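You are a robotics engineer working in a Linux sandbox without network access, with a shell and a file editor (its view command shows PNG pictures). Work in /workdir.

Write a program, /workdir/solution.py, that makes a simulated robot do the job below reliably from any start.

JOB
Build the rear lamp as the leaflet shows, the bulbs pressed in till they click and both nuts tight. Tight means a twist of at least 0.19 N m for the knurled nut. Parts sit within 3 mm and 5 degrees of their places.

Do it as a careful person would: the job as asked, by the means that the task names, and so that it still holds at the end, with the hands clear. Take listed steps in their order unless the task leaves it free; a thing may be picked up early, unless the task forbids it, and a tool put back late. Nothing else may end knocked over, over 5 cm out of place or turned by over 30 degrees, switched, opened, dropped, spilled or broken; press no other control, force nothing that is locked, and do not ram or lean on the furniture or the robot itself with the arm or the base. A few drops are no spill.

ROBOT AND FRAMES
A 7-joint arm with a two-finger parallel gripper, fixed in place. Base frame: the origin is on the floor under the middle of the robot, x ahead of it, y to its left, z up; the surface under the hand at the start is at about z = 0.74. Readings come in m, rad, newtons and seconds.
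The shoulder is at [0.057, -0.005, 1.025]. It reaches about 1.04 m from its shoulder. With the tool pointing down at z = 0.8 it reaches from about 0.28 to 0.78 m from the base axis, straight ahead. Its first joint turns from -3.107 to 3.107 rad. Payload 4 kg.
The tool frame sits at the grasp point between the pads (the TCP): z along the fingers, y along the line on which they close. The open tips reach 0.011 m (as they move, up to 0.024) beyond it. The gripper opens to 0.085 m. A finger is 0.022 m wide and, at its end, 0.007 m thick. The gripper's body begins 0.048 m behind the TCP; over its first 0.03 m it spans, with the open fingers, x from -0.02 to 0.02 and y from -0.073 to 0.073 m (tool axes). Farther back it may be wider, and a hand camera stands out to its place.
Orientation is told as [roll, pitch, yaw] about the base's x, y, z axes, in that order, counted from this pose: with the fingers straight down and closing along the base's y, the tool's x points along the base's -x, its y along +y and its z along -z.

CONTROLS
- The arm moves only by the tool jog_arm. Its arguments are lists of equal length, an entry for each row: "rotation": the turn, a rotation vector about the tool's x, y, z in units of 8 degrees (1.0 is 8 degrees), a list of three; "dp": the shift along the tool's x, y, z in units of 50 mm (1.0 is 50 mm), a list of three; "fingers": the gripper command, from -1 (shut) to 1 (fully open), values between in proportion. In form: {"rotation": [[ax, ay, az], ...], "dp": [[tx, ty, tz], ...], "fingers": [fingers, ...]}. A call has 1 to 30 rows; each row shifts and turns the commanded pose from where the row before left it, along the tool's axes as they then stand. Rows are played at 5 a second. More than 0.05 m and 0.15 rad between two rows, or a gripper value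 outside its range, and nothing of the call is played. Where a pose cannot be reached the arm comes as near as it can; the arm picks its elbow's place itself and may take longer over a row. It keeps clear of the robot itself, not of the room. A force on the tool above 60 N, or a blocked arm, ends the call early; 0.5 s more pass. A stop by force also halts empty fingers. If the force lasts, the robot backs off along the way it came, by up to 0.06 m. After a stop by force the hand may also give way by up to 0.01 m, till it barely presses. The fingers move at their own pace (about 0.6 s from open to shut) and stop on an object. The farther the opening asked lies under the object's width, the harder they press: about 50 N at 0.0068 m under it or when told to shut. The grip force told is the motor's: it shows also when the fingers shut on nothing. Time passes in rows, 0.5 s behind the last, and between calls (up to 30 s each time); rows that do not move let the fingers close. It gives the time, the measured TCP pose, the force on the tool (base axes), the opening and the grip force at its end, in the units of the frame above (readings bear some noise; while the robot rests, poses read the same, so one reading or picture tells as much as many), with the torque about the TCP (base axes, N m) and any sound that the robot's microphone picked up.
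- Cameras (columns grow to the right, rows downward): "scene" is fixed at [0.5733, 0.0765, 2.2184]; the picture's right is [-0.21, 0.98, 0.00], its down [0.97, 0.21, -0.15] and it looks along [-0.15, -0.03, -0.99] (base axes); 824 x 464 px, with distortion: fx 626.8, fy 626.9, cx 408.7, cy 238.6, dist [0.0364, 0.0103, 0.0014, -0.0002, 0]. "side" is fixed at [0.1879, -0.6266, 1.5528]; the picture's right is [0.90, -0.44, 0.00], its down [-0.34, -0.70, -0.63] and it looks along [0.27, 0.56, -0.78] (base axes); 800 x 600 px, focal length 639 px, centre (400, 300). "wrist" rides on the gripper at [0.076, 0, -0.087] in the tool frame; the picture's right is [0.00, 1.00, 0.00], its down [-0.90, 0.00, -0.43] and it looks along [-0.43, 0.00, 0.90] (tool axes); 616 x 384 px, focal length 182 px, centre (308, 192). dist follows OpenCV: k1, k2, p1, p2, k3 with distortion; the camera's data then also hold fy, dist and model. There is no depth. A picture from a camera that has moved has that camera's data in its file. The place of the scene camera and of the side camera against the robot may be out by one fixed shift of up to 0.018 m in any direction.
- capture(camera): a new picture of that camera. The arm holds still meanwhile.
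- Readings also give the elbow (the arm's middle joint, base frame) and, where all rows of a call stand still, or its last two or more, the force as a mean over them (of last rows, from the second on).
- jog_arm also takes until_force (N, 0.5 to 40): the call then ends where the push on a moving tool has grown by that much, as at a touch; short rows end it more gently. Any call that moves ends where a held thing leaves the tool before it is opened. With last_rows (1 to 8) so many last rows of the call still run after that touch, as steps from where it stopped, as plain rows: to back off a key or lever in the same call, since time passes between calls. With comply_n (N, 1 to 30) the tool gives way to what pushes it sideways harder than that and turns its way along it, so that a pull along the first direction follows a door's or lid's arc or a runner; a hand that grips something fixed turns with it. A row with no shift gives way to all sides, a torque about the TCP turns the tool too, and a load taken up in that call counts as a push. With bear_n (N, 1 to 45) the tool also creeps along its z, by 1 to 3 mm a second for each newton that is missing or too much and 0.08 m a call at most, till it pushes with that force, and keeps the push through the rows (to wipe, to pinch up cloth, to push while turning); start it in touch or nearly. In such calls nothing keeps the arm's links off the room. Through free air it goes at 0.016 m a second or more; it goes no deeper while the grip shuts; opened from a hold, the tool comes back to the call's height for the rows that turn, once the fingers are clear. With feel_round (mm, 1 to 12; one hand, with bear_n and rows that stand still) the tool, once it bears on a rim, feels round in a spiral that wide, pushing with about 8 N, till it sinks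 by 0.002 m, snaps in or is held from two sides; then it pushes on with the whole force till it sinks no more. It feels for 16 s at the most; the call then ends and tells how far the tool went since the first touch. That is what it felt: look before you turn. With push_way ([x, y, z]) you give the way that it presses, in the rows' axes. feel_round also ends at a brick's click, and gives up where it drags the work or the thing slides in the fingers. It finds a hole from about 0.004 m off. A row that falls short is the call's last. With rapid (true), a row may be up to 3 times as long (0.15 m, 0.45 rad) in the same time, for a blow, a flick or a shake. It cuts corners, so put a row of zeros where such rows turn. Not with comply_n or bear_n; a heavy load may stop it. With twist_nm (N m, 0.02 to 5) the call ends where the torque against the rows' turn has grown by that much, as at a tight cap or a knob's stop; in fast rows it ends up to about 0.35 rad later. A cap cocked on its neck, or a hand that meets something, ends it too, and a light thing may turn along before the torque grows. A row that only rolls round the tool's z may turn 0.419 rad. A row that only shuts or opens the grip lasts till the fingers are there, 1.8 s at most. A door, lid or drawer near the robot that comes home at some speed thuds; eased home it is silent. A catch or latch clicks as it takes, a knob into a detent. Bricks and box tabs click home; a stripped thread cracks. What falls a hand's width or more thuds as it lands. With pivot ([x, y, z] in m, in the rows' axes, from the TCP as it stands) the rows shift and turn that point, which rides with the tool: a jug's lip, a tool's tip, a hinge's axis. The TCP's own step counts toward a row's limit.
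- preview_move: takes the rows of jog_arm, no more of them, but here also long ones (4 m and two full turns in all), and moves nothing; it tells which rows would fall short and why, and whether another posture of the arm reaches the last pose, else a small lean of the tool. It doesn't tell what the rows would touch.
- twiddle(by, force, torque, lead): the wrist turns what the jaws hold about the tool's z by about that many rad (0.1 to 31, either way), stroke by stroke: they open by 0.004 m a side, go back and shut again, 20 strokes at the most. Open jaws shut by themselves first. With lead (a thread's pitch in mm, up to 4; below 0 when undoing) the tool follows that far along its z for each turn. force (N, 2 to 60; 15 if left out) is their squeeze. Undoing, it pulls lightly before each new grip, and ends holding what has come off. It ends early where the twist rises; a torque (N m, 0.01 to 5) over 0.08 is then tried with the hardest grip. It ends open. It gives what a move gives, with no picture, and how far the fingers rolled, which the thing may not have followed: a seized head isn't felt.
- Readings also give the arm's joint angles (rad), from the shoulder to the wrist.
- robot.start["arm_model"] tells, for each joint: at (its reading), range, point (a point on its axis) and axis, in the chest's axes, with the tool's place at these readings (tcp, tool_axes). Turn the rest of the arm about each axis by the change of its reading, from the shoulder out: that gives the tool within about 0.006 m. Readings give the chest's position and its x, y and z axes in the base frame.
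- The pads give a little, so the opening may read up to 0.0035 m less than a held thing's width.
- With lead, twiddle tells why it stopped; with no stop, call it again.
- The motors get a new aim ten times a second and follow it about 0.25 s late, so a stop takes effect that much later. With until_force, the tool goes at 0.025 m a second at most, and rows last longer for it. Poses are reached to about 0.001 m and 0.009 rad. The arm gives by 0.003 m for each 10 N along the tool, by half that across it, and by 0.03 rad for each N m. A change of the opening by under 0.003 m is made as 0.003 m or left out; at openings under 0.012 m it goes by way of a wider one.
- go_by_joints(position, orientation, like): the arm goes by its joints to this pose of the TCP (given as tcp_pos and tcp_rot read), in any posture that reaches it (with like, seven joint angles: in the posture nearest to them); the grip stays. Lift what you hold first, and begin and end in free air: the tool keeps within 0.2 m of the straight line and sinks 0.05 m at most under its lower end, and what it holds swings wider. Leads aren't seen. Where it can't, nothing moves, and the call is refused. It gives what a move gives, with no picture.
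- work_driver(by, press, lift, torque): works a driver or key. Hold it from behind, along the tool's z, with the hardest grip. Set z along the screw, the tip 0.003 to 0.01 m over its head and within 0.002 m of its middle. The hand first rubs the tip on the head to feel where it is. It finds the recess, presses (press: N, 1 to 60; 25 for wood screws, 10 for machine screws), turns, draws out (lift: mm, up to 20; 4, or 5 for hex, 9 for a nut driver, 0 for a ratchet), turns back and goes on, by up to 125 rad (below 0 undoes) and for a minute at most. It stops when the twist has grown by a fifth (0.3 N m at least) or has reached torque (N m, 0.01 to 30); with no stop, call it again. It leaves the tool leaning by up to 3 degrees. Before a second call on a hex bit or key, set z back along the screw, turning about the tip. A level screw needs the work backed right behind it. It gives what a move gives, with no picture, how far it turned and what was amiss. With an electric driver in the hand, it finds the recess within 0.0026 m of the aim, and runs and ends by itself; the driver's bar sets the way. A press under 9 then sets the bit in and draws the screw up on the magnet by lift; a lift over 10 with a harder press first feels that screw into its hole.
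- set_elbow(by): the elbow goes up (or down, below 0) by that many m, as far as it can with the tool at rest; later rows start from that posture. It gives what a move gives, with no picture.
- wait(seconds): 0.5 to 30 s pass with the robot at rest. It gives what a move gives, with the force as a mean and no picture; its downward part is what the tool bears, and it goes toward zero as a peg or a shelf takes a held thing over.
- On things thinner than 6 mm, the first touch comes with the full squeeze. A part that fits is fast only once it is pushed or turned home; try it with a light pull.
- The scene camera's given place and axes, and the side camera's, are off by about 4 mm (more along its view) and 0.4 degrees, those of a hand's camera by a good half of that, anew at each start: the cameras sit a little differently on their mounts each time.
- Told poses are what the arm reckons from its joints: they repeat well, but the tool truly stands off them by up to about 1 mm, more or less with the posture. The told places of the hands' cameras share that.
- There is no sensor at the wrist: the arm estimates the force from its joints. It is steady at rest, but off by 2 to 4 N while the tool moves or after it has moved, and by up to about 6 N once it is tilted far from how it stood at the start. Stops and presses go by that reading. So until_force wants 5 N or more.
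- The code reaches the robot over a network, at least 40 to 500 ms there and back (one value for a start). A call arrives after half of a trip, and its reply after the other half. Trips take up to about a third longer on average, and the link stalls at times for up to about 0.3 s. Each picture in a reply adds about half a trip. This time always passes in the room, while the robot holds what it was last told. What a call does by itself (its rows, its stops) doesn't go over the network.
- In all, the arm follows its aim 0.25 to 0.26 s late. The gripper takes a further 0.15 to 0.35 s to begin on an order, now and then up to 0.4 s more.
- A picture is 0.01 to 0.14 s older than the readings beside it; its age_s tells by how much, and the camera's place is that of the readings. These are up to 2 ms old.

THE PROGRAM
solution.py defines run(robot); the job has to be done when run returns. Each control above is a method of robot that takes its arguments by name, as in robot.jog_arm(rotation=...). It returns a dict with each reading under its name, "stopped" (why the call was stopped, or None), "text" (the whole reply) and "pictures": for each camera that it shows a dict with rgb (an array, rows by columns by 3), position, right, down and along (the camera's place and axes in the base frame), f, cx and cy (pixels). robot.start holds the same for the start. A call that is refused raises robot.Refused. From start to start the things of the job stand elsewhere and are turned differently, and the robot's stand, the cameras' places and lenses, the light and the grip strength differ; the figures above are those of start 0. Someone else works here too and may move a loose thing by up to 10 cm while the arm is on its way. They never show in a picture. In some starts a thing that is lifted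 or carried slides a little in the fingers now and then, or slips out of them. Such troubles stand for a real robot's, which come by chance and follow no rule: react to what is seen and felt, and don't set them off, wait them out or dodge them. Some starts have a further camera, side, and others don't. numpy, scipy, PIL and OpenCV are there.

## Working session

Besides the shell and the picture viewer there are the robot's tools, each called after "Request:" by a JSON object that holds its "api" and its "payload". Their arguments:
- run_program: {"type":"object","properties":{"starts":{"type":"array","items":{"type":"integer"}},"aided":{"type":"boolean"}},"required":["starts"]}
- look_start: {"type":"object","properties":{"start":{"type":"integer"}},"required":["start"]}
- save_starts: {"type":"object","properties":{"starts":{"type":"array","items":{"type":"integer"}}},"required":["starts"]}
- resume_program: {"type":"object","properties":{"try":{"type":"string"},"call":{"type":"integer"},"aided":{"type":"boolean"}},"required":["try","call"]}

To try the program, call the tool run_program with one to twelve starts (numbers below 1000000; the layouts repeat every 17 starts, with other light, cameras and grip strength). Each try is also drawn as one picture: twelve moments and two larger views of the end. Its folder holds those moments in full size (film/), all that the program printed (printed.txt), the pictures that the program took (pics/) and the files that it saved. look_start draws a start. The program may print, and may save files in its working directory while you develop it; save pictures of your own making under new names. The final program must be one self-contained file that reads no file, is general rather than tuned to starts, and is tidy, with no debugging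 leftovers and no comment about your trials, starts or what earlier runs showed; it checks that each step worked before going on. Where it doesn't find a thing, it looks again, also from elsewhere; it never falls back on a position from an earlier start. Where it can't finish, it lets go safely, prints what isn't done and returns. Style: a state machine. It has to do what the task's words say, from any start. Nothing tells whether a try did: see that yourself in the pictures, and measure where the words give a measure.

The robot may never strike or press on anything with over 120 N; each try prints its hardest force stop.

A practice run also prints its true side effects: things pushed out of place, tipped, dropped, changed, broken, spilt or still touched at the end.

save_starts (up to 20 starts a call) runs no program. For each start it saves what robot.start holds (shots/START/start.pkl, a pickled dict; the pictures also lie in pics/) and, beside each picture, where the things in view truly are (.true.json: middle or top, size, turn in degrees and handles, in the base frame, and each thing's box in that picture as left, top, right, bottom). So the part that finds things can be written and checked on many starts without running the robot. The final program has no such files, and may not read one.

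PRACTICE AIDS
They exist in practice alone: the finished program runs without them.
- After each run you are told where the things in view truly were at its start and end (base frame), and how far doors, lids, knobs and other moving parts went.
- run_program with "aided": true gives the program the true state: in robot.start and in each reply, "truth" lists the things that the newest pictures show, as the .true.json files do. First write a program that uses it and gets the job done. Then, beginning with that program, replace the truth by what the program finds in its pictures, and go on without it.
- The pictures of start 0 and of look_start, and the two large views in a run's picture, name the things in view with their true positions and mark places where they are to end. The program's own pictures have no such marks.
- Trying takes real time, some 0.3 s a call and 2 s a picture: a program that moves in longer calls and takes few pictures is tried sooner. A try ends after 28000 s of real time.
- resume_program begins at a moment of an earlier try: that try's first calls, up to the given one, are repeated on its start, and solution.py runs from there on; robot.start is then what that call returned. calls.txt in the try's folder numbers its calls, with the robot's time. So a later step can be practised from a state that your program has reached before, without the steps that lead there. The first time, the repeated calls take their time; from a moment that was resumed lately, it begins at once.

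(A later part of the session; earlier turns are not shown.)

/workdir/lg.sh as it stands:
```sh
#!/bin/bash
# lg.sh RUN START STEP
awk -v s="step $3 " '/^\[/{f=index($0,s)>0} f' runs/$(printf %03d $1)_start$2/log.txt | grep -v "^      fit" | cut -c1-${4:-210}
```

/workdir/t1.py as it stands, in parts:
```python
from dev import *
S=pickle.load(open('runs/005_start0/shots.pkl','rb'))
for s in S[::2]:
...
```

```bash
cd /workdir && ls runs/*/shots.pkl | tr '\n' ' ' | sed 's/runs\///g; s/\/shots.pkl//g' | fold -w 200; echo; ./lg.sh 51 305 0 | head -30; echo ......; ./lg.sh 51 121 1 200 | head -120
```

```text
005_start0 006_start0 007_start0 009_start0 010_start0 011_start0 012_start0 016_start4 016_start8 019_start7 021_start16 022_start16 023_start16 024_start16 025_start16 026_start6 027_start16 030_sta
rt0 030_start10 030_start12 030_start13 030_start15 030_start16 030_start2 030_start3 030_start5 030_start6 030_start7 030_start9 033_start103 034_start100 042_start1012 043_start1012 045_start1012 04
8_start1036 048_start60 050_start301 051_start122 051_start123 051_start124 051_start129 
[survey] step 0 call 0 shot 0 t=0 p=[0.451 0.115 1.099] q=[-0.4  0.4 -1.   1.4  0.3  1.5  2.6]
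    lamp [0.5001 0.4319 0.772 ] 2.3562 leaflet [0.6719 0.6037 0.74  ] 0.58 mount [0. 0. 0.] [0. 0. 0.]
[calibrate] step 0 call 14 shot 6 t=24 p=[0.128 0.394 1.12 ] q=[ 1.4 -0.1 -0.   1.9 -0.   0.9  0. ]
      cal [-3.7  0.1  0.1  0.9 -3.8 -6.4 -0.6  2.5 -0.3  2.9] share 0.89 n 1007
    lamp [0.4868 0.4177 0.7717] 2.3591 leaflet [0.698 0.57  0.74 ] 0.58 mount [-3.7  0.1  0.1] [ 0.9 -3.8 -6.4]
[find] step 0 call 26 shot 10 t=71 p=[0.53  0.377 0.855] q=[ 0.7  0.9 -0.   1.2  0.   1.1  1.7]
    found gasket [0.3147 0.581  0.7562] tilt 0.00 [([0.315, 0.581, 0.756], 0)] cpu 5.3
[plan] step 0 call 34 shot 14 t=92 p=[0.375 0.493 0.864] q=[ 1.1  0.8  0.3  1.2 -0.2  1.1  0.3]
    grasp 0 cost 0.00 risk 0.00 ease 1.00 pitch 0.00 w 0.058/0.078 rest None plates 1 cpu 1.8
[take] step 0 call 34 shot 14 t=92 p=[0.375 0.493 0.864] q=[ 1.1  0.8  0.3  1.2 -0.2  1.1  0.3]
[bring] step 0 call 47 shot 16 t=115 p=[0.337 0.604 0.801] q=[ 1.3  1.1  0.4  0.9 -0.3  1.2 -0.2]
    INJECTED DROP at [0.4142 0.3896 0.8482] [0.0317 0.0711 0.0765]
>> trouble: the part left the fingers
[recover] step 0 call 49 shot 16 t=119 p=[0.414 0.39  0.848] q=[ 0.8  0.7 -0.   1.5  0.   0.9  1.5]
      #50 jog_arm t=126 p=[0.4138, 0.3894, 0.7798] F=[-0.2, -0.6, 2.4] T=[0.11, 0.18, -0.02] w=0.0000/39 stop='touch' heard=None 
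[find] step 0 call 52 shot 16 t=129 p=[0.414 0.39  0.84 ] q=[ 0.8  0.7 -0.   1.5  0.   0.9  1.5]
    found gasket [0.4434 0.3744 0.7563] tilt 0.51 [([0.445, 0.374, 0.756], 29)] cpu 0.8
[plan] step 0 call 59 shot 18 t=141 p=[0.444 0.288 0.863] q=[ 0.9  0.6  0.4  1.7 -0.3  0.9  0.4]
>> trouble: no way to take the gasket
[recover] step 0 call 59 shot 18 t=141 p=[0.444 0.288 0.863] q=[ 0.9  0.6  0.4  1.7 -0.3  0.9  0.4]
[find] step 0 call 60 shot 18 t=145 p=[0.444 0.288 0.914] q=[ 0.9  0.5  0.4  1.6 -0.2  1.   0.4]
    found gasket [0.4434 0.3745 0.7563] tilt 0.51 [([0.445, 0.374, 0.756], 29)] cpu 0.7
[plan] step 0 call 66 shot 20 t=153 p=[0.468 0.272 0.863] q=[ 0.8  0.6  0.4  1.6 -0.3  0.9  0.4]
>> trouble: no way to take the gasket
[recover] step 0 call 66 shot 20 t=153 p=[0.468 0.272 0.863] q=[ 0.8  0.6  0.4  1.6 -0.3  0.9  0.4]
[find] step 0 call 67 shot 20 t=156 p=[0.468 0.272 0.914] q=[ 0.9  0.6  0.4  1.6 -0.3  1.1  0.4]
    found gasket [0.4435 0.3742 0.7565] tilt 0.51 [([0.445, 0.374, 0.756], 29)] cpu 0.7
[plan] step 0 call 73 shot 22 t=165 p=[0.468 0.272 0.864] q=[ 0.8  0.6  0.4  1.6 -0.3  0.9  0.4]
>> trouble: no way to take the gasket
[recover] step 0 call 73 shot 22 t=165 p=[0.468 0.272 0.864] q=[ 0.8  0.6  0.4  1.6 -0.3  0.9  0.4]
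......
[find] step 1 call 86 shot 24 t=182 p=[0.48  0.426 0.854] q=[ 0.5  0.9 -0.2  1.2 -0.1  1.1 -1.4]
    found reflector [0.2207 0.6715 0.7624] tilt 0.00 [([0.219, 0.672, 0.762], 0)] cpu 5.2
[plan] step 1 call 95 shot 28 t=201 p=[0.297 0.597 0.863] q=[ 1.   1.  -0.5  0.9  0.4  1.3 -0.1]
    grasp 108 cost 0.00 risk 0.00 ease 0.97 pitch 0.00 w 0.058/0.078 rest None plates 1 cpu 1.2
[take] step 1 call 95 shot 28 t=201 p=[0.297 0.597 0.863] q=[ 1.   1.  -0.5  0.9  0.4  1.3 -0.1]
[bring] step 1 call 108 shot 30 t=224 p=[0.198 0.65  0.803] q=[ 1.1  1.2 -0.9  0.8  0.9  1.4  2.2]
    INJECTED DROP at [0.3025 0.5666 0.849 ] [0.1879 0.0263 0.0771]
>> trouble: the part left the fingers
[recover] step 1 call 110 shot 30 t=228 p=[0.302 0.567 0.849] q=[ 0.9  1.  -0.7  1.1  0.6  1.3  0.8]
      #111 jog_arm t=235 p=[0.3025, 0.5675, 0.7829] F=[0.0, 0.6, 0.8] T=[0.18, 0.0, 0.16] w=0.0000/37 stop='touch' heard=None 
[find] step 1 call 113 shot 30 t=238 p=[0.303 0.567 0.843] q=[ 0.9  1.  -0.7  1.1  0.6  1.2  0.8]
    found reflector [0.2797 0.5282 0.7586] tilt 0.20 [([0.278, 0.533, 0.75], 174)] cpu 0.8
[plan] step 1 call 120 shot 32 t=248 p=[0.363 0.479 0.865] q=[ 0.8  0.8 -0.5  1.3  0.4  1.1 -0.1]
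    grasp 238 cost 2.82 risk 1.06 ease 1.00 pitch 0.19 w 0.058/0.074 rest None plates 0 cpu 1.1
[take] step 1 call 120 shot 32 t=248 p=[0.363 0.479 0.865] q=[ 0.8  0.8 -0.5  1.3  0.4  1.1 -0.1]
>> trouble: the reflector is no longer where it was
[recover] step 1 call 127 shot 34 t=260 p=[0.252 0.58  0.771] q=[ 1.1  1.  -0.5  1.3  0.7  0.9  0.2]
[find] step 1 call 128 shot 34 t=262 p=[0.252 0.58  0.821] q=[ 1.1  0.9 -0.5  1.3  0.7  1.   0.3]
    found reflector [0.2791 0.5314 0.7571] tilt 0.06 [([0.278, 0.533, 0.75], 174)] cpu 0.8
[plan] step 1 call 135 shot 36 t=272 p=[0.343 0.443 0.864] q=[ 0.7  0.7 -0.5  1.5  0.4  1.  -0.1]
    grasp 242 cost 3.42 risk 0.00 ease 1.00 pitch 0.31 w 0.058/0.074 rest None plates 0 cpu 1.5
[take] step 1 call 135 shot 36 t=272 p=[0.343 0.443 0.864] q=[ 0.7  0.7 -0.5  1.5  0.4  1.  -0.1]
[bring] step 1 call 144 shot 38 t=289 p=[0.25  0.589 0.798] q=[ 1.2  1.2 -0.5  0.8  0.7  1.5  0.4]
      held [-57.8   0.   28.2] now [ 0.  -0.  -0.1] 0.2  TRUE [0.7 0.4 7.1] 178
      held [-57.8   0.   28.2] now [-0.4 -0.2 -0.3] 0.4 SLID TRUE [0.4 0.3 7. ] 178
    lined up [   0.     1.    39.4 -125.     1.    39.5]
[insert] step 1 call 156 shot 40 t=310 p=[0.498 0.406 0.829] q=[ 0.5  0.9 -0.1  1.2 -0.2  1.1 -1.3]
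      height 39.5 (enough 20.0) low 39.2
      #157 jog_arm t=313 p=[0.4987, 0.4064, 0.8182] F=[0.5, -0.1, -1.6] T=[0.01, -0.18, 0.1] w=0.0584/51 stop='' heard=None 
      #158 jog_arm t=315 p=[0.4986, 0.4064, 0.8012] F=[-1.0, 0.7, -0.2] T=[-0.01, -0.34, 0.16] w=0.0584/51 stop='touch' heard=None 
      #159 jog_arm t=317 p=[0.4987, 0.4066, 0.8012] F=[-0.4, 1.3, -0.5] T=[-0.05, -0.33, 0.18] w=0.0584/50 stop='' heard=None 
      held [-57.8   0.   28.2] now [-0.6 -0.1 -0.2] 0.1  TRUE [ 0.7 -0.3  6.5] 178
      height 11.9 (enough 20.0) low 11.5
      #161 jog_arm t=319 p=[0.4987, 0.4066, 0.8013] F=[-0.5, 0.9, -0.2] T=[-0.03, -0.24, 0.15] w=0.0705/0 stop='' heard=None 
      #162 jog_arm t=320 p=[0.499, 0.4069, 0.8614] F=[-0.7, -0.8, -1.9] T=[0.31, -0.2, -0.04] w=0.0705/0 stop='' heard=None 
[check] step 1 call 162 shot 41 t=320 p=[0.499 0.407 0.861] q=[ 0.5  0.9 -0.1  1.1 -0.2  1.2 -1.3]
>> trouble: the reflector is not in its place
[recover] step 1 call 171 shot 44 t=333 p=[0.484 0.35  0.87 ] q=[ 0.5  0.8 -0.4  1.4  0.3  1.1 -0.1]
[find] step 1 call 172 shot 44 t=335 p=[0.484 0.35  0.92 ] q=[ 0.5  0.7 -0.4  1.3  0.3  1.2 -0.1]
      fallen near [0.4537 0.4514 0.7719] -> [0.4548 0.4518 0.791 ] [0.0101 0.0105 0.9999] [] cpu 9.5
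    found reflector [0.4548 0.4518 0.791 ] tilt 0.01 [] cpu 10.1
[plan] step 1 call 178 shot 46 t=343 p=[0.485 0.35  0.863] q=[ 0.5  0.8 -0.4  1.4  0.3  1.1 -0.1]
    grasp 0 cost 0.00 risk 0.00 ease 1.00 pitch 0.00 w 0.058/0.078 rest None plates 0 cpu 1.5
[take] step 1 call 178 shot 46 t=343 p=[0.485 0.35  0.863] q=[ 0.5  0.8 -0.4  1.4  0.3  1.1 -0.1]
[bring] step 1 call 188 shot 48 t=370 p=[0.433 0.474 0.831] q=[ 0.6  1.  -0.7  1.2  0.6  1.2  1.1]
      held [-31.2   0.1   9.6] now [ 0.3 -0.1  0. ] 0.3  TRUE [ 1.4 -0.7  7. ] 179
      held [-31.2   0.1   9.6] now [ 0.3 -0.1  0. ] 0.2  TRUE [ 1.5 -1.2  6.9] 179
    lined up [  0.    0.3  38.9 125.    0.4  38.1]
[insert] step 1 call 199 shot 50 t=384 p=[0.431 0.474 0.828] q=[ 0.6  1.  -0.7  1.2  0.7  1.2  1. ]
      height 39.7 (enough 20.0) low 38.1
      #200 jog_arm t=387 p=[0.4321, 0.4741, 0.8173] F=[-1.3, 1.3, -0.8] T=[-0.05, -0.41, 0.38] w=0.0580/51 stop='' heard=None 
      #201 jog_arm t=390 p=[0.4319, 0.474, 0.8008] F=[-0.2, 0.8, -0.5] T=[0.04, -0.18, 0.27] w=0.0580/50 stop='touch' heard=None 
      #202 jog_arm t=391 p=[0.4319, 0.4739, 0.8008] F=[-0.1, 0.7, -0.6] T=[0.04, -0.18, 0.27] w=0.0580/50 stop='' heard=None 
      held [-31.2   0.1   9.6] now [ 0.3 -0.  -0.1] 0.0  TRUE [ 2.  -0.8  7.7] 179
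      height 11.8 (enough 20.0) low 11.3
      #204 jog_arm t=393 p=[0.4319, 0.4739, 0.8007] F=[-0.4, 0.8, -0.4] T=[-0.01, -0.25, 0.28] w=0.0699/0 stop='' heard=None 
      #205 jog_arm t=394 p=[0.4322, 0.4743, 0.8612] F=[0.0, 0.6, -1.6] T=[0.01, -0.08, -0.16] w=0.0699/0 stop='' heard=None 
[check] step 1 call 205 shot 51 t=394 p=[0.432 0.474 0.861] q=[ 0.6  1.  -0.7  1.2  0.6  1.2  1.1]
>> trouble: the reflector is not in its place
[recover] step 1 call 214 shot 54 t=407 p=[0.484 0.35  0.87 ] q=[ 0.5  0.8 -0.4  1.4  0.3  1.1 -0.1]
[find] step 1 call 215 shot 54 t=409 p=[0.484 0.35  0.92 ] q=[ 0.5  0.7 -0.4  1.3  0.3  1.2 -0. ]
      fallen near [0.4538 0.4523 0.7719] -> [0.4509 0.4572 0.7911] [0.1898 0.185  0.9642] [] cpu 10.4
    found reflector [0.4509 0.4572 0.7911] tilt 0.27 [] cpu 10.9
[plan] step 1 call 221 shot 56 t=416 p=[0.485 0.352 0.864] q=[ 0.5  0.8 -0.4  1.4  0.3  1.1 -0.1]
    grasp 222 cost 2.53 risk 1.48 ease 0.86 pitch 0.27 w 0.058/0.074 rest None plates 0 cpu 1.4
[take] step 1 call 221 shot 56 t=416 p=[0.485 0.352 0.864] q=[ 0.5  0.8 -0.4  1.4  0.3  1.1 -0.1]
>> trouble: the reflector is no longer where it was
[recover] step 1 call 228 shot 58 t=440 p=[0.433 0.48  0.8  ] q=[ 0.7  1.2 -0.6  0.7  0.5  1.6  1.2]
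[find] step 1 call 229 shot 58 t=442 p=[0.432 0.481 0.851] q=[ 0.7  1.2 -0.6  0.6  0.5  1.7  1.3]
      fallen near [0.4494 0.4557 0.7834] -> [0.4523 0.4547 0.7912] [-0.0055  0.0227  0.9997] [] cpu 10.9
    found reflector [0.4523 0.4547 0.7912] tilt 0.02 [] cpu 11.5
[plan] step 1 call 236 shot 60 t=452 p=[0.482 0.355 0.865] q=[ 0.5  0.8 -0.4  1.4  0.3  1.1 -0.1]
    grasp 0 cost 0.00 risk 0.00 ease 1.00 pitch 0.00 w 0.058/0.078 rest None plates 0 cpu 1.7
[take] step 1 call 236 shot 60 t=452 p=[0.482 0.355 0.865] q=[ 0.5  0.8 -0.4  1.4  0.3  1.1 -0.1]
[bring] step 1 call 249 shot 62 t=485 p=[0.432 0.475 0.831] q=[ 0.6  1.  -0.7  1.2  0.6  1.2  1.1]
      held [-31.    0.1   9.7] now [ 0.2 -0.  -0.2] 0.4  TRUE [ 1.2 -1.3  8.5] 180
      held [-31.    0.1   9.7] now [ 0.2 -0.  -0.2] 0.4  TRUE [ 1.3 -1.3  8. ] 180
    lined up [  0.2  -0.4  39.  125.2  -0.6  38.9]
[insert] step 1 call 260 shot 64 t=499 p=[0.432 0.474 0.829] q=[ 0.6  1.  -0.7  1.2  0.6  1.2  1.1]
      height 39.0 (enough 20.0) low 38.9
      #261 jog_arm t=502 p=[0.4316, 0.4748, 0.8188] F=[-0.7, 0.2, -0.9] T=[0.04, -0.23, 0.18] w=0.0580/50 stop='' heard=None 
      #262 jog_arm t=505 p=[0.4319, 0.4747, 0.8017] F=[-1.8, 1.5, -0.5] T=[-0.16, -0.32, 0.2] w=0.0580/50 stop='touch' heard=None 
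      #263 jog_arm t=506 p=[0.4319, 0.4747, 0.8016] F=[-1.6, 1.4, -0.5] T=[-0.16, -0.32, 0.21] w=0.0580/51 stop='' heard=None 
      held [-31.    0.1   9.7] now [ 0.2 -0.  -0.1] 0.5  TRUE [ 1.2 -0.8  7.4] 179
      height 12.8 (enough 20.0) low 11.1
      #265 jog_arm t=508 p=[0.4318, 0.4744, 0.8017] F=[-1.0, 0.4, -0.4] T=[-0.09, -0.3, 0.17] w=0.0699/0 stop='' heard=None 
      #266 jog_arm t=510 p=[0.4314, 0.4752, 0.862] F=[-1.1, 0.2, -0.1] T=[-0.06, -0.14, 0.01] w=0.0699/0 stop='' heard=None 
[check] step 1 call 266 shot 65 t=510 p=[0.431 0.475 0.862] q=[ 0.6  1.  -0.7  1.1  0.6  1.2  1.1]
>> trouble: the reflector is not in its place
[recover] step 1 call 275 shot 68 t=522 p=[0.484 0.35  0.87 ] q=[ 0.5  0.8 -0.4  1.4  0.3  1.1 -0.1]
[find] step 1 call 276 shot 68 t=524 p=[0.484 0.35  0.92 ] q=[ 0.5  0.7 -0.4  1.3  0.3  1.2 -0. ]
      fallen near [0.4539 0.4526 0.7719] -> [0.4482 0.4597 0.7905] [0.1707 0.1678 0.9709] [] cpu 10.0
    found reflector [0.4482 0.4597 0.7905] tilt 0.24 [] cpu 10.6
[plan] step 1 call 282 shot 70 t=531 p=[0.485 0.352 0.864] q=[ 0.5  0.8 -0.4  1.4  0.3  1.1 -0.1]
    grasp 270 cost 2.53 risk 1.44 ease 1.00 pitch 0.24 w 0.058/0.074 rest None plates 0 cpu 1.2
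[take] step 1 call 282 shot 70 t=531 p=[0.485 0.352 0.864] q=[ 0.5  0.8 -0.4  1.4  0.3  1.1 -0.1]
>> trouble: the reflector is no longer where it was
[recover] step 1 call 289 shot 72 t=554 p=[0.472 0.439 0.8  ] q=[ 0.8  1.1  0.   0.8 -0.   1.5 -1.6]
[find] step 1 call 290 shot 72 t=556 p=[0.473 0.439 0.85 ] q=[ 0.8  1.1  0.   0.7 -0.   1.6 -1.6]
      fallen near [0.4468 0.4584 0.7827] -> [0.4545 0.4528 0.7909] [0.0089 0.009  0.9999] [] cpu 9.4
    found reflector [0.4545 0.4528 0.7909] tilt 0.01 [] cpu 9.9
[plan] step 1 call 297 shot 74 t=567 p=[0.479 0.358 0.864] q=[ 0.5  0.8 -0.4  1.4  0.3  1.1 -0.1]
    grasp 0 cost 0.00 risk 0.00 ease 1.00 pitch 0.00 w 0.058/0.078 rest None plates 0 cpu 1.4
[take] step 1 call 297 shot 74 t=567 p=[0.479 0.358 0.864] q=[ 0.5  0.8 -0.4  1.4  0.3  1.1 -0.1]
[bring] step 1 call 310 shot 76 t=598 p=[0.433 0.475 0.831] q=[ 0.6  1.  -0.7  1.2  0.6  1.2  1.1]
      held [-31.    0.1  10.1] now [ 0.3 -0.  -0. ] 0.2  TRUE [ 1.1 -0.7  6.8] 179
      held [-31.    0.1  10.1] now [ 0.3 -0.  -0.1] 0.3  TRUE [ 1.5 -0.6  6.8] 179
    lined up [  0.1  -0.   38.7 125.1   0.   38.6]
[insert] step 1 call 321 shot 78 t=612 p=[0.432 0.474 0.829] q=[ 0.6  1.  -0.7  1.2  0.6  1.2  1.1]
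      height 38.9 (enough 20.0) low 38.6
      #322 jog_arm t=614 p=[0.4319, 0.4743, 0.8193] F=[-1.0, 0.1, -1.9] T=[0.02, -0.17, 0.37] w=0.0580/50 stop='' heard=None 
      #323 jog_arm t=617 p=[0.4326, 0.4737, 0.8013] F=[-0.7, -0.2, 0.9] T=[-0.02, -0.14, 0.28] w=0.0580/51 stop='touch' heard=None 
      #324 jog_arm t=618 p=[0.4326, 0.4737, 0.8013] F=[-0.3, 0.0, 0.1] T=[-0.05, -0.21, 0.21] w=0.0580/51 stop='' heard=None 
      held [-31.    0.1  10.1] now [ 0.2 -0.  -0.1] 0.3  TRUE [ 1.4 -0.4  7.6] 179
      height 11.6 (enough 20.0) low 11.2
      #326 jog_arm t=620 p=[0.4325, 0.4737, 0.8012] F=[-0.7, 0.2, 0.2] T=[-0.04, -0.31, 0.08] w=0.0699/0 stop='' heard=None 
      #327 jog_arm t=622 p=[0.4326, 0.4741, 0.8619] F=[-1.7, 0.0, -0.5] T=[-0.01, -0.42, -0.04] w=0.0699/0 stop='' heard=None 
[check] step 1 call 327 shot 79 t=622 p=[0.433 0.474 0.862] q=[ 0.6  1.  -0.7  1.1  0.6  1.2  1.1]
>> trouble: the reflector is not in its place
[recover] step 1 call 336 shot 82 t=634 p=[0.484 0.35  0.87 ] q=[ 0.5  0.8 -0.4  1.4  0.3  1.1 -0.1]
```

View /workdir/runs/051_start305/film.png

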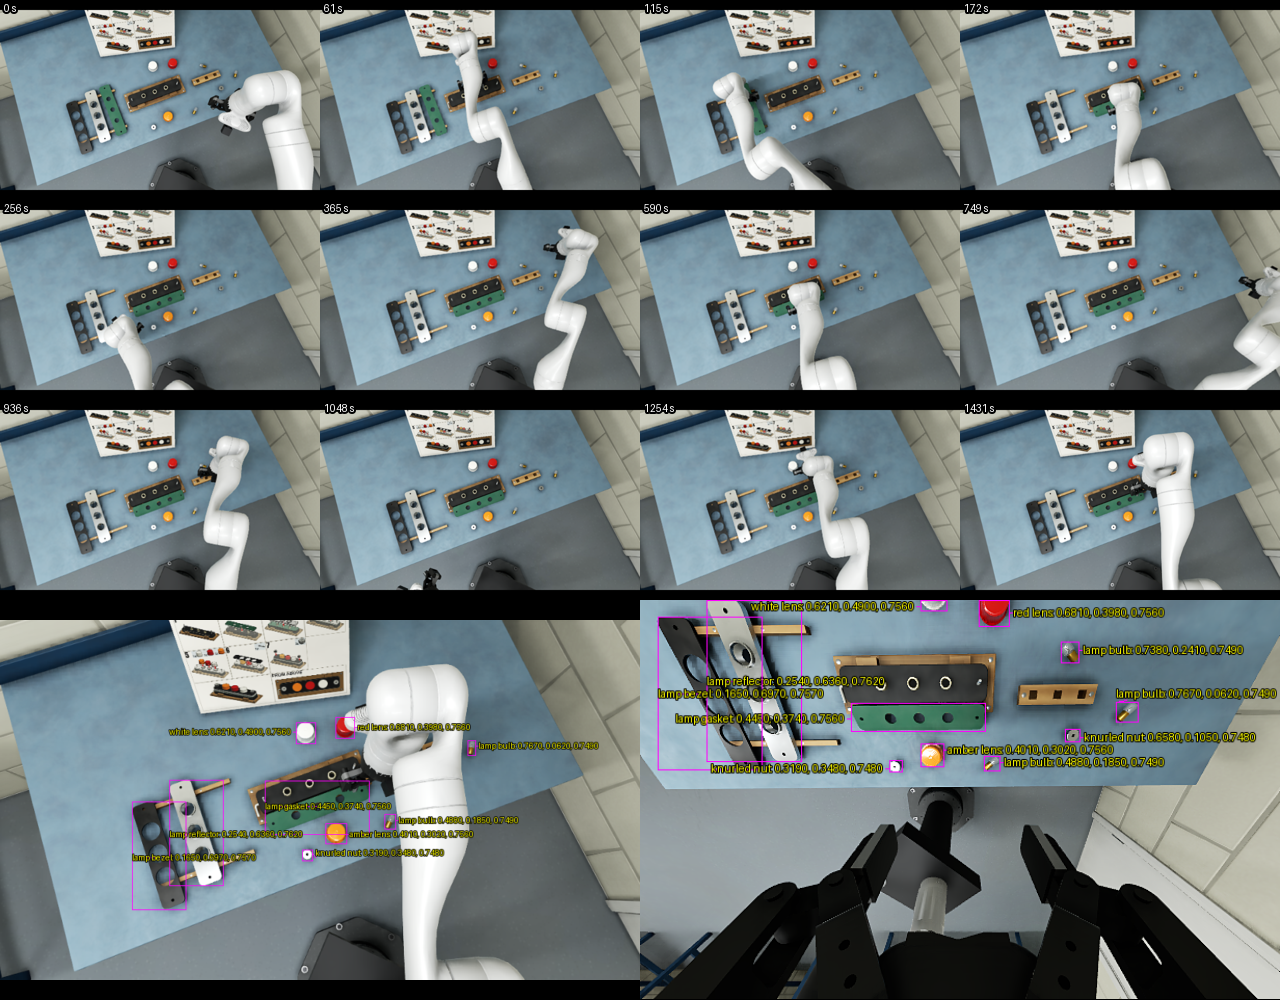

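```bash
cd /workdir && ./lg.sh 51 125 1 190 | grep -v "^\[recover\|^\[plan\|#" | head -24; echo ....; ./lg.sh 51 127 1 190 | grep -v "^\[recover\|^\[plan\|#" | head -50; echo ....; ./lg.sh 51 126 4 250 | grep -v "#" | head -24
```

```text
[find] step 1 call 143 shot 34 t=304 p=[0.431 0.403 0.852] q=[ 0.6  0.8 -0.5  1.4  0.5  1.1  1.2]
    found reflector [0.2192 0.6018 0.7623] tilt 0.00 [([0.219, 0.601, 0.762], 0)] cpu 5.5
    grasp 0 cost 0.00 risk 0.00 ease 1.00 pitch 0.00 w 0.058/0.078 rest None plates 1 cpu 1.6
[take] step 1 call 152 shot 38 t=319 p=[0.298 0.53  0.864] q=[ 1.   0.8 -0.3  1.2  0.2  1.1  0. ]
[bring] step 1 call 163 shot 40 t=335 p=[0.242 0.624 0.802] q=[ 1.2  1.  -0.1  1.   0.1  1.2 -0.6]
    INJECTED DROP at [0.4078 0.3811 0.8498] [0.0307 0.0327 0.0781]
>> trouble: the part left the fingers
[find] step 1 call 168 shot 40 t=346 p=[0.409 0.381 0.86 ] q=[ 0.9  0.7  0.2  1.5 -0.1  0.9 -1.2]
    found reflector [0.3606 0.3707 0.7595] tilt 0.40 [([0.36, 0.37, 0.759], 23)] cpu 0.7
>> trouble: no way to take the reflector
[find] step 1 call 176 shot 42 t=359 p=[0.436 0.279 0.913] q=[ 0.5  0.5 -0.2  1.6  0.1  1.   0.1]
    found reflector [0.3641 0.3688 0.7479] tilt 0.00 [([0.36, 0.37, 0.759], 23)] cpu 0.8
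>> trouble: no way to take the reflector
[find] step 1 call 183 shot 44 t=368 p=[0.396 0.272 0.913] q=[ 0.5  0.5 -0.2  1.8  0.1  1.   0.1]
    found reflector [0.3604 0.3706 0.7597] tilt 0.39 [([0.36, 0.37, 0.759], 23)] cpu 0.8
>> trouble: no way to take the reflector
[find] step 1 call 190 shot 46 t=378 p=[0.398 0.268 0.914] q=[ 0.5  0.4 -0.3  1.8  0.1  0.9  0.1]
    found reflector [0.3635 0.3695 0.7478] tilt 0.00 [([0.36, 0.37, 0.759], 23)] cpu 0.8
>> trouble: no way to take the reflector
[find] step 1 call 197 shot 48 t=388 p=[0.397 0.272 0.913] q=[ 0.5  0.5 -0.3  1.8  0.1  1.   0.1]
    found reflector [0.3608 0.3706 0.7596] tilt 0.39 [([0.36, 0.37, 0.759], 23)] cpu 0.8
>> trouble: no way to take the reflector
[find] step 1 call 204 shot 50 t=397 p=[0.398 0.269 0.914] q=[ 0.5  0.5 -0.3  1.8  0.1  1.   0.1]
      fallen near [0.0778 0.5734 0.7717] -> None None [([0.36, 0.37, 0.759], 23)] cpu 10.5
....
[find] step 1 call 111 shot 28 t=184 p=[0.54  0.38  0.854] q=[ 0.6  0.8  0.   1.3 -0.2  0.9  1. ]
    found reflector [0.5305 0.671  0.7627] tilt 0.00 [([0.53, 0.67, 0.762], 0)] cpu 5.1
    grasp 33 cost 1.60 risk 0.00 ease 0.15 pitch 0.70 w 0.058/0.078 rest None plates 1 cpu 0.8
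[take] step 1 call 121 shot 32 t=200 p=[0.436 0.69  0.843] q=[ 1.2  1.1  0.3  0.7 -0.3  1.  -0. ]
[bring] step 1 call 134 shot 34 t=217 p=[0.521 0.671 0.806] q=[ 1.3  1.4  0.8  0.4 -0.1  1.1 -1.2]
    INJECTED DROP at [0.5019 0.4404 0.8697] [0.0893 0.0392 0.0978]
>> trouble: the part left the fingers
[find] step 1 call 139 shot 34 t=230 p=[0.501 0.44  0.857] q=[ 0.5  0.7 -0.3  1.7 -0.1  0.3  0.5]
      fallen near [0.4515 0.4565 0.7517] -> [0.4484 0.455  0.7584] [-0.279   0.0745  0.9574] [([0.451, 0.456, 0.753], 165)] cpu 9.8
    found reflector [0.4484 0.455  0.7584] tilt 0.29 [([0.451, 0.456, 0.753], 165)] cpu 11.2
    grasp 198 cost 4.76 risk 0.00 ease 0.55 pitch 0.00 w 0.058/0.078 rest [ 0.454  -0.0684  0.7516] plates 0 cpu 2.5
[take] step 1 call 154 shot 40 t=245 p=[0.483 0.355 0.863] q=[ 0.7  0.7 -0.   1.4  0.   1.   0.1]
[lay_down] step 1 call 165 shot 42 t=274 p=[0.426 0.384 0.789] q=[ 1.2  0.9  0.6  1.5 -0.6  0.9 -2.2]
[find] step 1 call 170 shot 42 t=286 p=[ 0.469 -0.147  0.82 ] q=[-0.   0.6  0.5  1.9 -0.4  0.7 -0.6]
    found reflector [ 0.4532 -0.071   0.7551] tilt 0.01 [] cpu 0.9
    grasp 108 cost 0.00 risk 0.00 ease 0.62 pitch 0.00 w 0.058/0.078 rest None plates 0 cpu 1.6
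[take] step 1 call 177 shot 44 t=295 p=[ 0.384 -0.147  0.863] q=[-0.3  0.4  0.2  2.1 -0.1  0.7  0.4]
[bring] step 1 call 187 shot 46 t=310 p=[ 0.459 -0.102  0.795] q=[ 0.1  0.6  0.5  2.  -0.5  0.6 -0.7]
      held [-30.8  -0.1   9.7] now [0.3 0.1 0.1] 0.2  TRUE [-0.6 -0.6  7.1] 179
      held [-30.8  -0.1   9.7] now [ 0.2  0.1 -0.2] 0.3  TRUE [-1.1 -0.9  7.8] 179
    lined up [   0.4    0.4   39.2 -124.6    0.5   39.4]
[insert] step 1 call 199 shot 48 t=326 p=[0.541 0.382 0.828] q=[ 0.6  0.9 -0.2  1.1  0.2  1.1  0.8]
      height 39.4 (enough 20.0) low 38.9
      held [-30.8  -0.1   9.7] now [0.2 0.1 0. ] 0.2  TRUE [-0.8 -0.8  7.5] 180
      height 12.0 (enough 20.0) low 11.4
[check] step 1 call 205 shot 49 t=335 p=[0.541 0.382 0.861] q=[ 0.6  0.9 -0.3  1.1  0.2  1.2  0.8]
>> trouble: the reflector is not in its place
[find] step 1 call 215 shot 52 t=345 p=[0.546 0.245 0.92 ] q=[ 0.4  0.7 -0.   1.3  0.   1.1  0.1]
      fallen near [0.5412 0.3512 0.772 ] -> [0.5421 0.3568 0.7925] [-0.0478  0.0007  0.9989] [] cpu 9.4
    found reflector [0.5421 0.3568 0.7925] tilt 0.05 [] cpu 10.0
    grasp 0 cost 0.00 risk 0.00 ease 1.00 pitch 0.00 w 0.058/0.078 rest None plates 0 cpu 1.4
[take] step 1 call 222 shot 54 t=352 p=[0.55  0.245 0.864] q=[ 0.4  0.7 -0.1  1.4  0.   1.   0.1]
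[bring] step 1 call 235 shot 56 t=378 p=[0.542 0.387 0.831] q=[ 0.6  0.9 -0.3  1.1  0.2  1.1  0.7]
      held [-30.5  -0.4   8.7] now [-5.2  0.2  0.7] 0.5 SLID TRUE [-5.9 -0.5  7.8] 177
      held [-30.5  -0.4   8.7] now [-5.2  0.2  0.7] 0.2  TRUE [-5.7 -0.1  8.1] 178
    lined up [ -0.6   0.6  38.9 124.4   0.   38.9]
[insert] step 1 call 246 shot 58 t=389 p=[0.542 0.386 0.828] q=[ 0.5  1.  -0.3  1.   0.2  1.2  0.8]
      height 39.0 (enough 20.0) low 38.9
      held [-30.5  -0.4   8.7] now [-5.3  0.2  0.7] 0.4  TRUE [-5.7 -0.1  7.5] 177
      height 12.1 (enough 20.0) low 12.1
[check] step 1 call 252 shot 59 t=398 p=[0.541 0.386 0.862] q=[ 0.5  0.9 -0.3  1.   0.2  1.3  0.8]
>> trouble: the reflector is not in its place
[find] step 1 call 262 shot 62 t=408 p=[0.548 0.245 0.92 ] q=[ 0.4  0.7 -0.1  1.3  0.1  1.2  0.1]
      fallen near [0.5412 0.3512 0.772 ] -> [0.5413 0.3567 0.7942] [-0.1077  0.0004  0.9942] [([0.54, 0.351, 0.784], 180)] cpu 9.7
    found reflector [0.5413 0.3567 0.7942] tilt 0.11 [([0.54, 0.351, 0.784], 180)] cpu 10.2
    grasp 222 cost 2.53 risk 0.00 ease 1.00 pitch 0.11 w 0.058/0.074 rest None plates 0 cpu 1.6
[take] step 1 call 268 shot 64 t=414 p=[0.549 0.246 0.863] q=[ 0.4  0.7 -0.1  1.4  0.1  1.   0.1]
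>> trouble: the reflector is no longer where it was
[find] step 1 call 272 shot 65 t=431 p=[0.54  0.387 0.887] q=[ 0.6  0.8 -0.3  1.2  0.3  1.1  0.7]
      fallen near [0.5422 0.3567 0.7863] -> [0.5415 0.3525 0.7919] [-0.0082  0.0006  1.    ] [([0.54, 0.351, 0.784], 180)] cpu 10.7
....
[find] step 4 call 333 shot 72 t=569 p=[0.384 0.454 0.876] q=[ 0.5  0.9 -0.9  1.3 -2.4 -1.2  2.6]
    found bulb [0.2572 0.3401 0.7485] tilt 1.49 [] cpu 1.2
[plan] step 4 call 342 shot 76 t=579 p=[0.338 0.287 0.848] q=[ 0.2  0.7 -1.   1.9 -2.4 -0.9  2.7]
    grasp 30 cost 0.40 risk 0.00 ease 1.00 pitch 0.40 w 0.018/0.032 rest [0.3323 0.3339 0.7471] plates 0 cpu 0.3
[take] step 4 call 344 shot 78 t=579 p=[0.338 0.287 0.848] q=[ 0.2  0.7 -1.   1.9 -2.4 -0.9  2.7]
[lay_down] step 4 call 357 shot 80 t=598 p=[0.259 0.351 0.799] q=[ 0.6  1.  -0.9  1.6 -2.4 -1.4  2.7]
>> trouble: go_by_joints was refused: it found no way there; nothing moved
[recover] step 4 call 360 shot 80 t=606 p=[0.51  0.488 1.284] q=[ 0.8  0.4 -0.5  1.3 -1.8 -1.1  2. ]
[lay_down] step 4 call 360 shot 80 t=606 p=[0.51  0.488 1.284] q=[ 0.8  0.4 -0.5  1.3 -1.8 -1.1  2. ]
[find] step 4 call 365 shot 80 t=618 p=[0.26  0.351 0.829] q=[ 0.6  1.  -0.9  1.5 -2.5 -1.4  2.8]
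    found bulb [0.2574 0.3391 0.7485] tilt 1.49 [] cpu 0.4
[plan] step 4 call 372 shot 82 t=626 p=[0.33  0.277 0.848] q=[ 0.2  0.7 -0.9  2.  -2.4 -0.9  2.7]
    grasp 30 cost 0.40 risk 0.00 ease 1.00 pitch 0.40 w 0.018/0.032 rest [0.3249 0.3293 0.7472] plates 0 cpu 0.2
[take] step 4 call 374 shot 84 t=626 p=[0.33  0.277 0.848] q=[ 0.2  0.7 -0.9  2.  -2.4 -0.9  2.7]
[lay_down] step 4 call 384 shot 86 t=643 p=[0.26  0.35  0.798] q=[ 0.7  1.  -0.8  1.6 -2.5 -1.4  2.8]
>> trouble: go_by_joints was refused: it found no way there; nothing moved
[recover] step 4 call 387 shot 86 t=651 p=[0.513 0.485 1.283] q=[ 0.8  0.4 -0.5  1.3 -1.8 -1.1  2. ]
[lay_down] step 4 call 387 shot 86 t=651 p=[0.513 0.485 1.283] q=[ 0.8  0.4 -0.5  1.3 -1.8 -1.1  2. ]
[find] step 4 call 392 shot 86 t=664 p=[0.261 0.351 0.829] q=[ 0.6  1.  -0.9  1.5 -2.5 -1.4  2.8]
    found bulb [0.2588 0.3393 0.7485] tilt 1.49 [] cpu 0.4
[plan] step 4 call 399 shot 88 t=672 p=[0.331 0.276 0.848] q=[ 0.2  0.7 -0.9  2.  -2.4 -0.9  2.7]
    grasp 30 cost 0.40 risk 0.00 ease 1.00 pitch 0.40 w 0.018/0.032 rest [0.3063 0.3609 0.7472] plates 0 cpu 0.2
[take] step 4 call 401 shot 90 t=672 p=[0.331 0.276 0.848] q=[ 0.2  0.7 -0.9  2.  -2.4 -0.9  2.7]
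[lay_down] step 4 call 412 shot 92 t=689 p=[0.262 0.351 0.799] q=[ 0.7  1.  -0.8  1.6 -2.5 -1.4  2.8]
```

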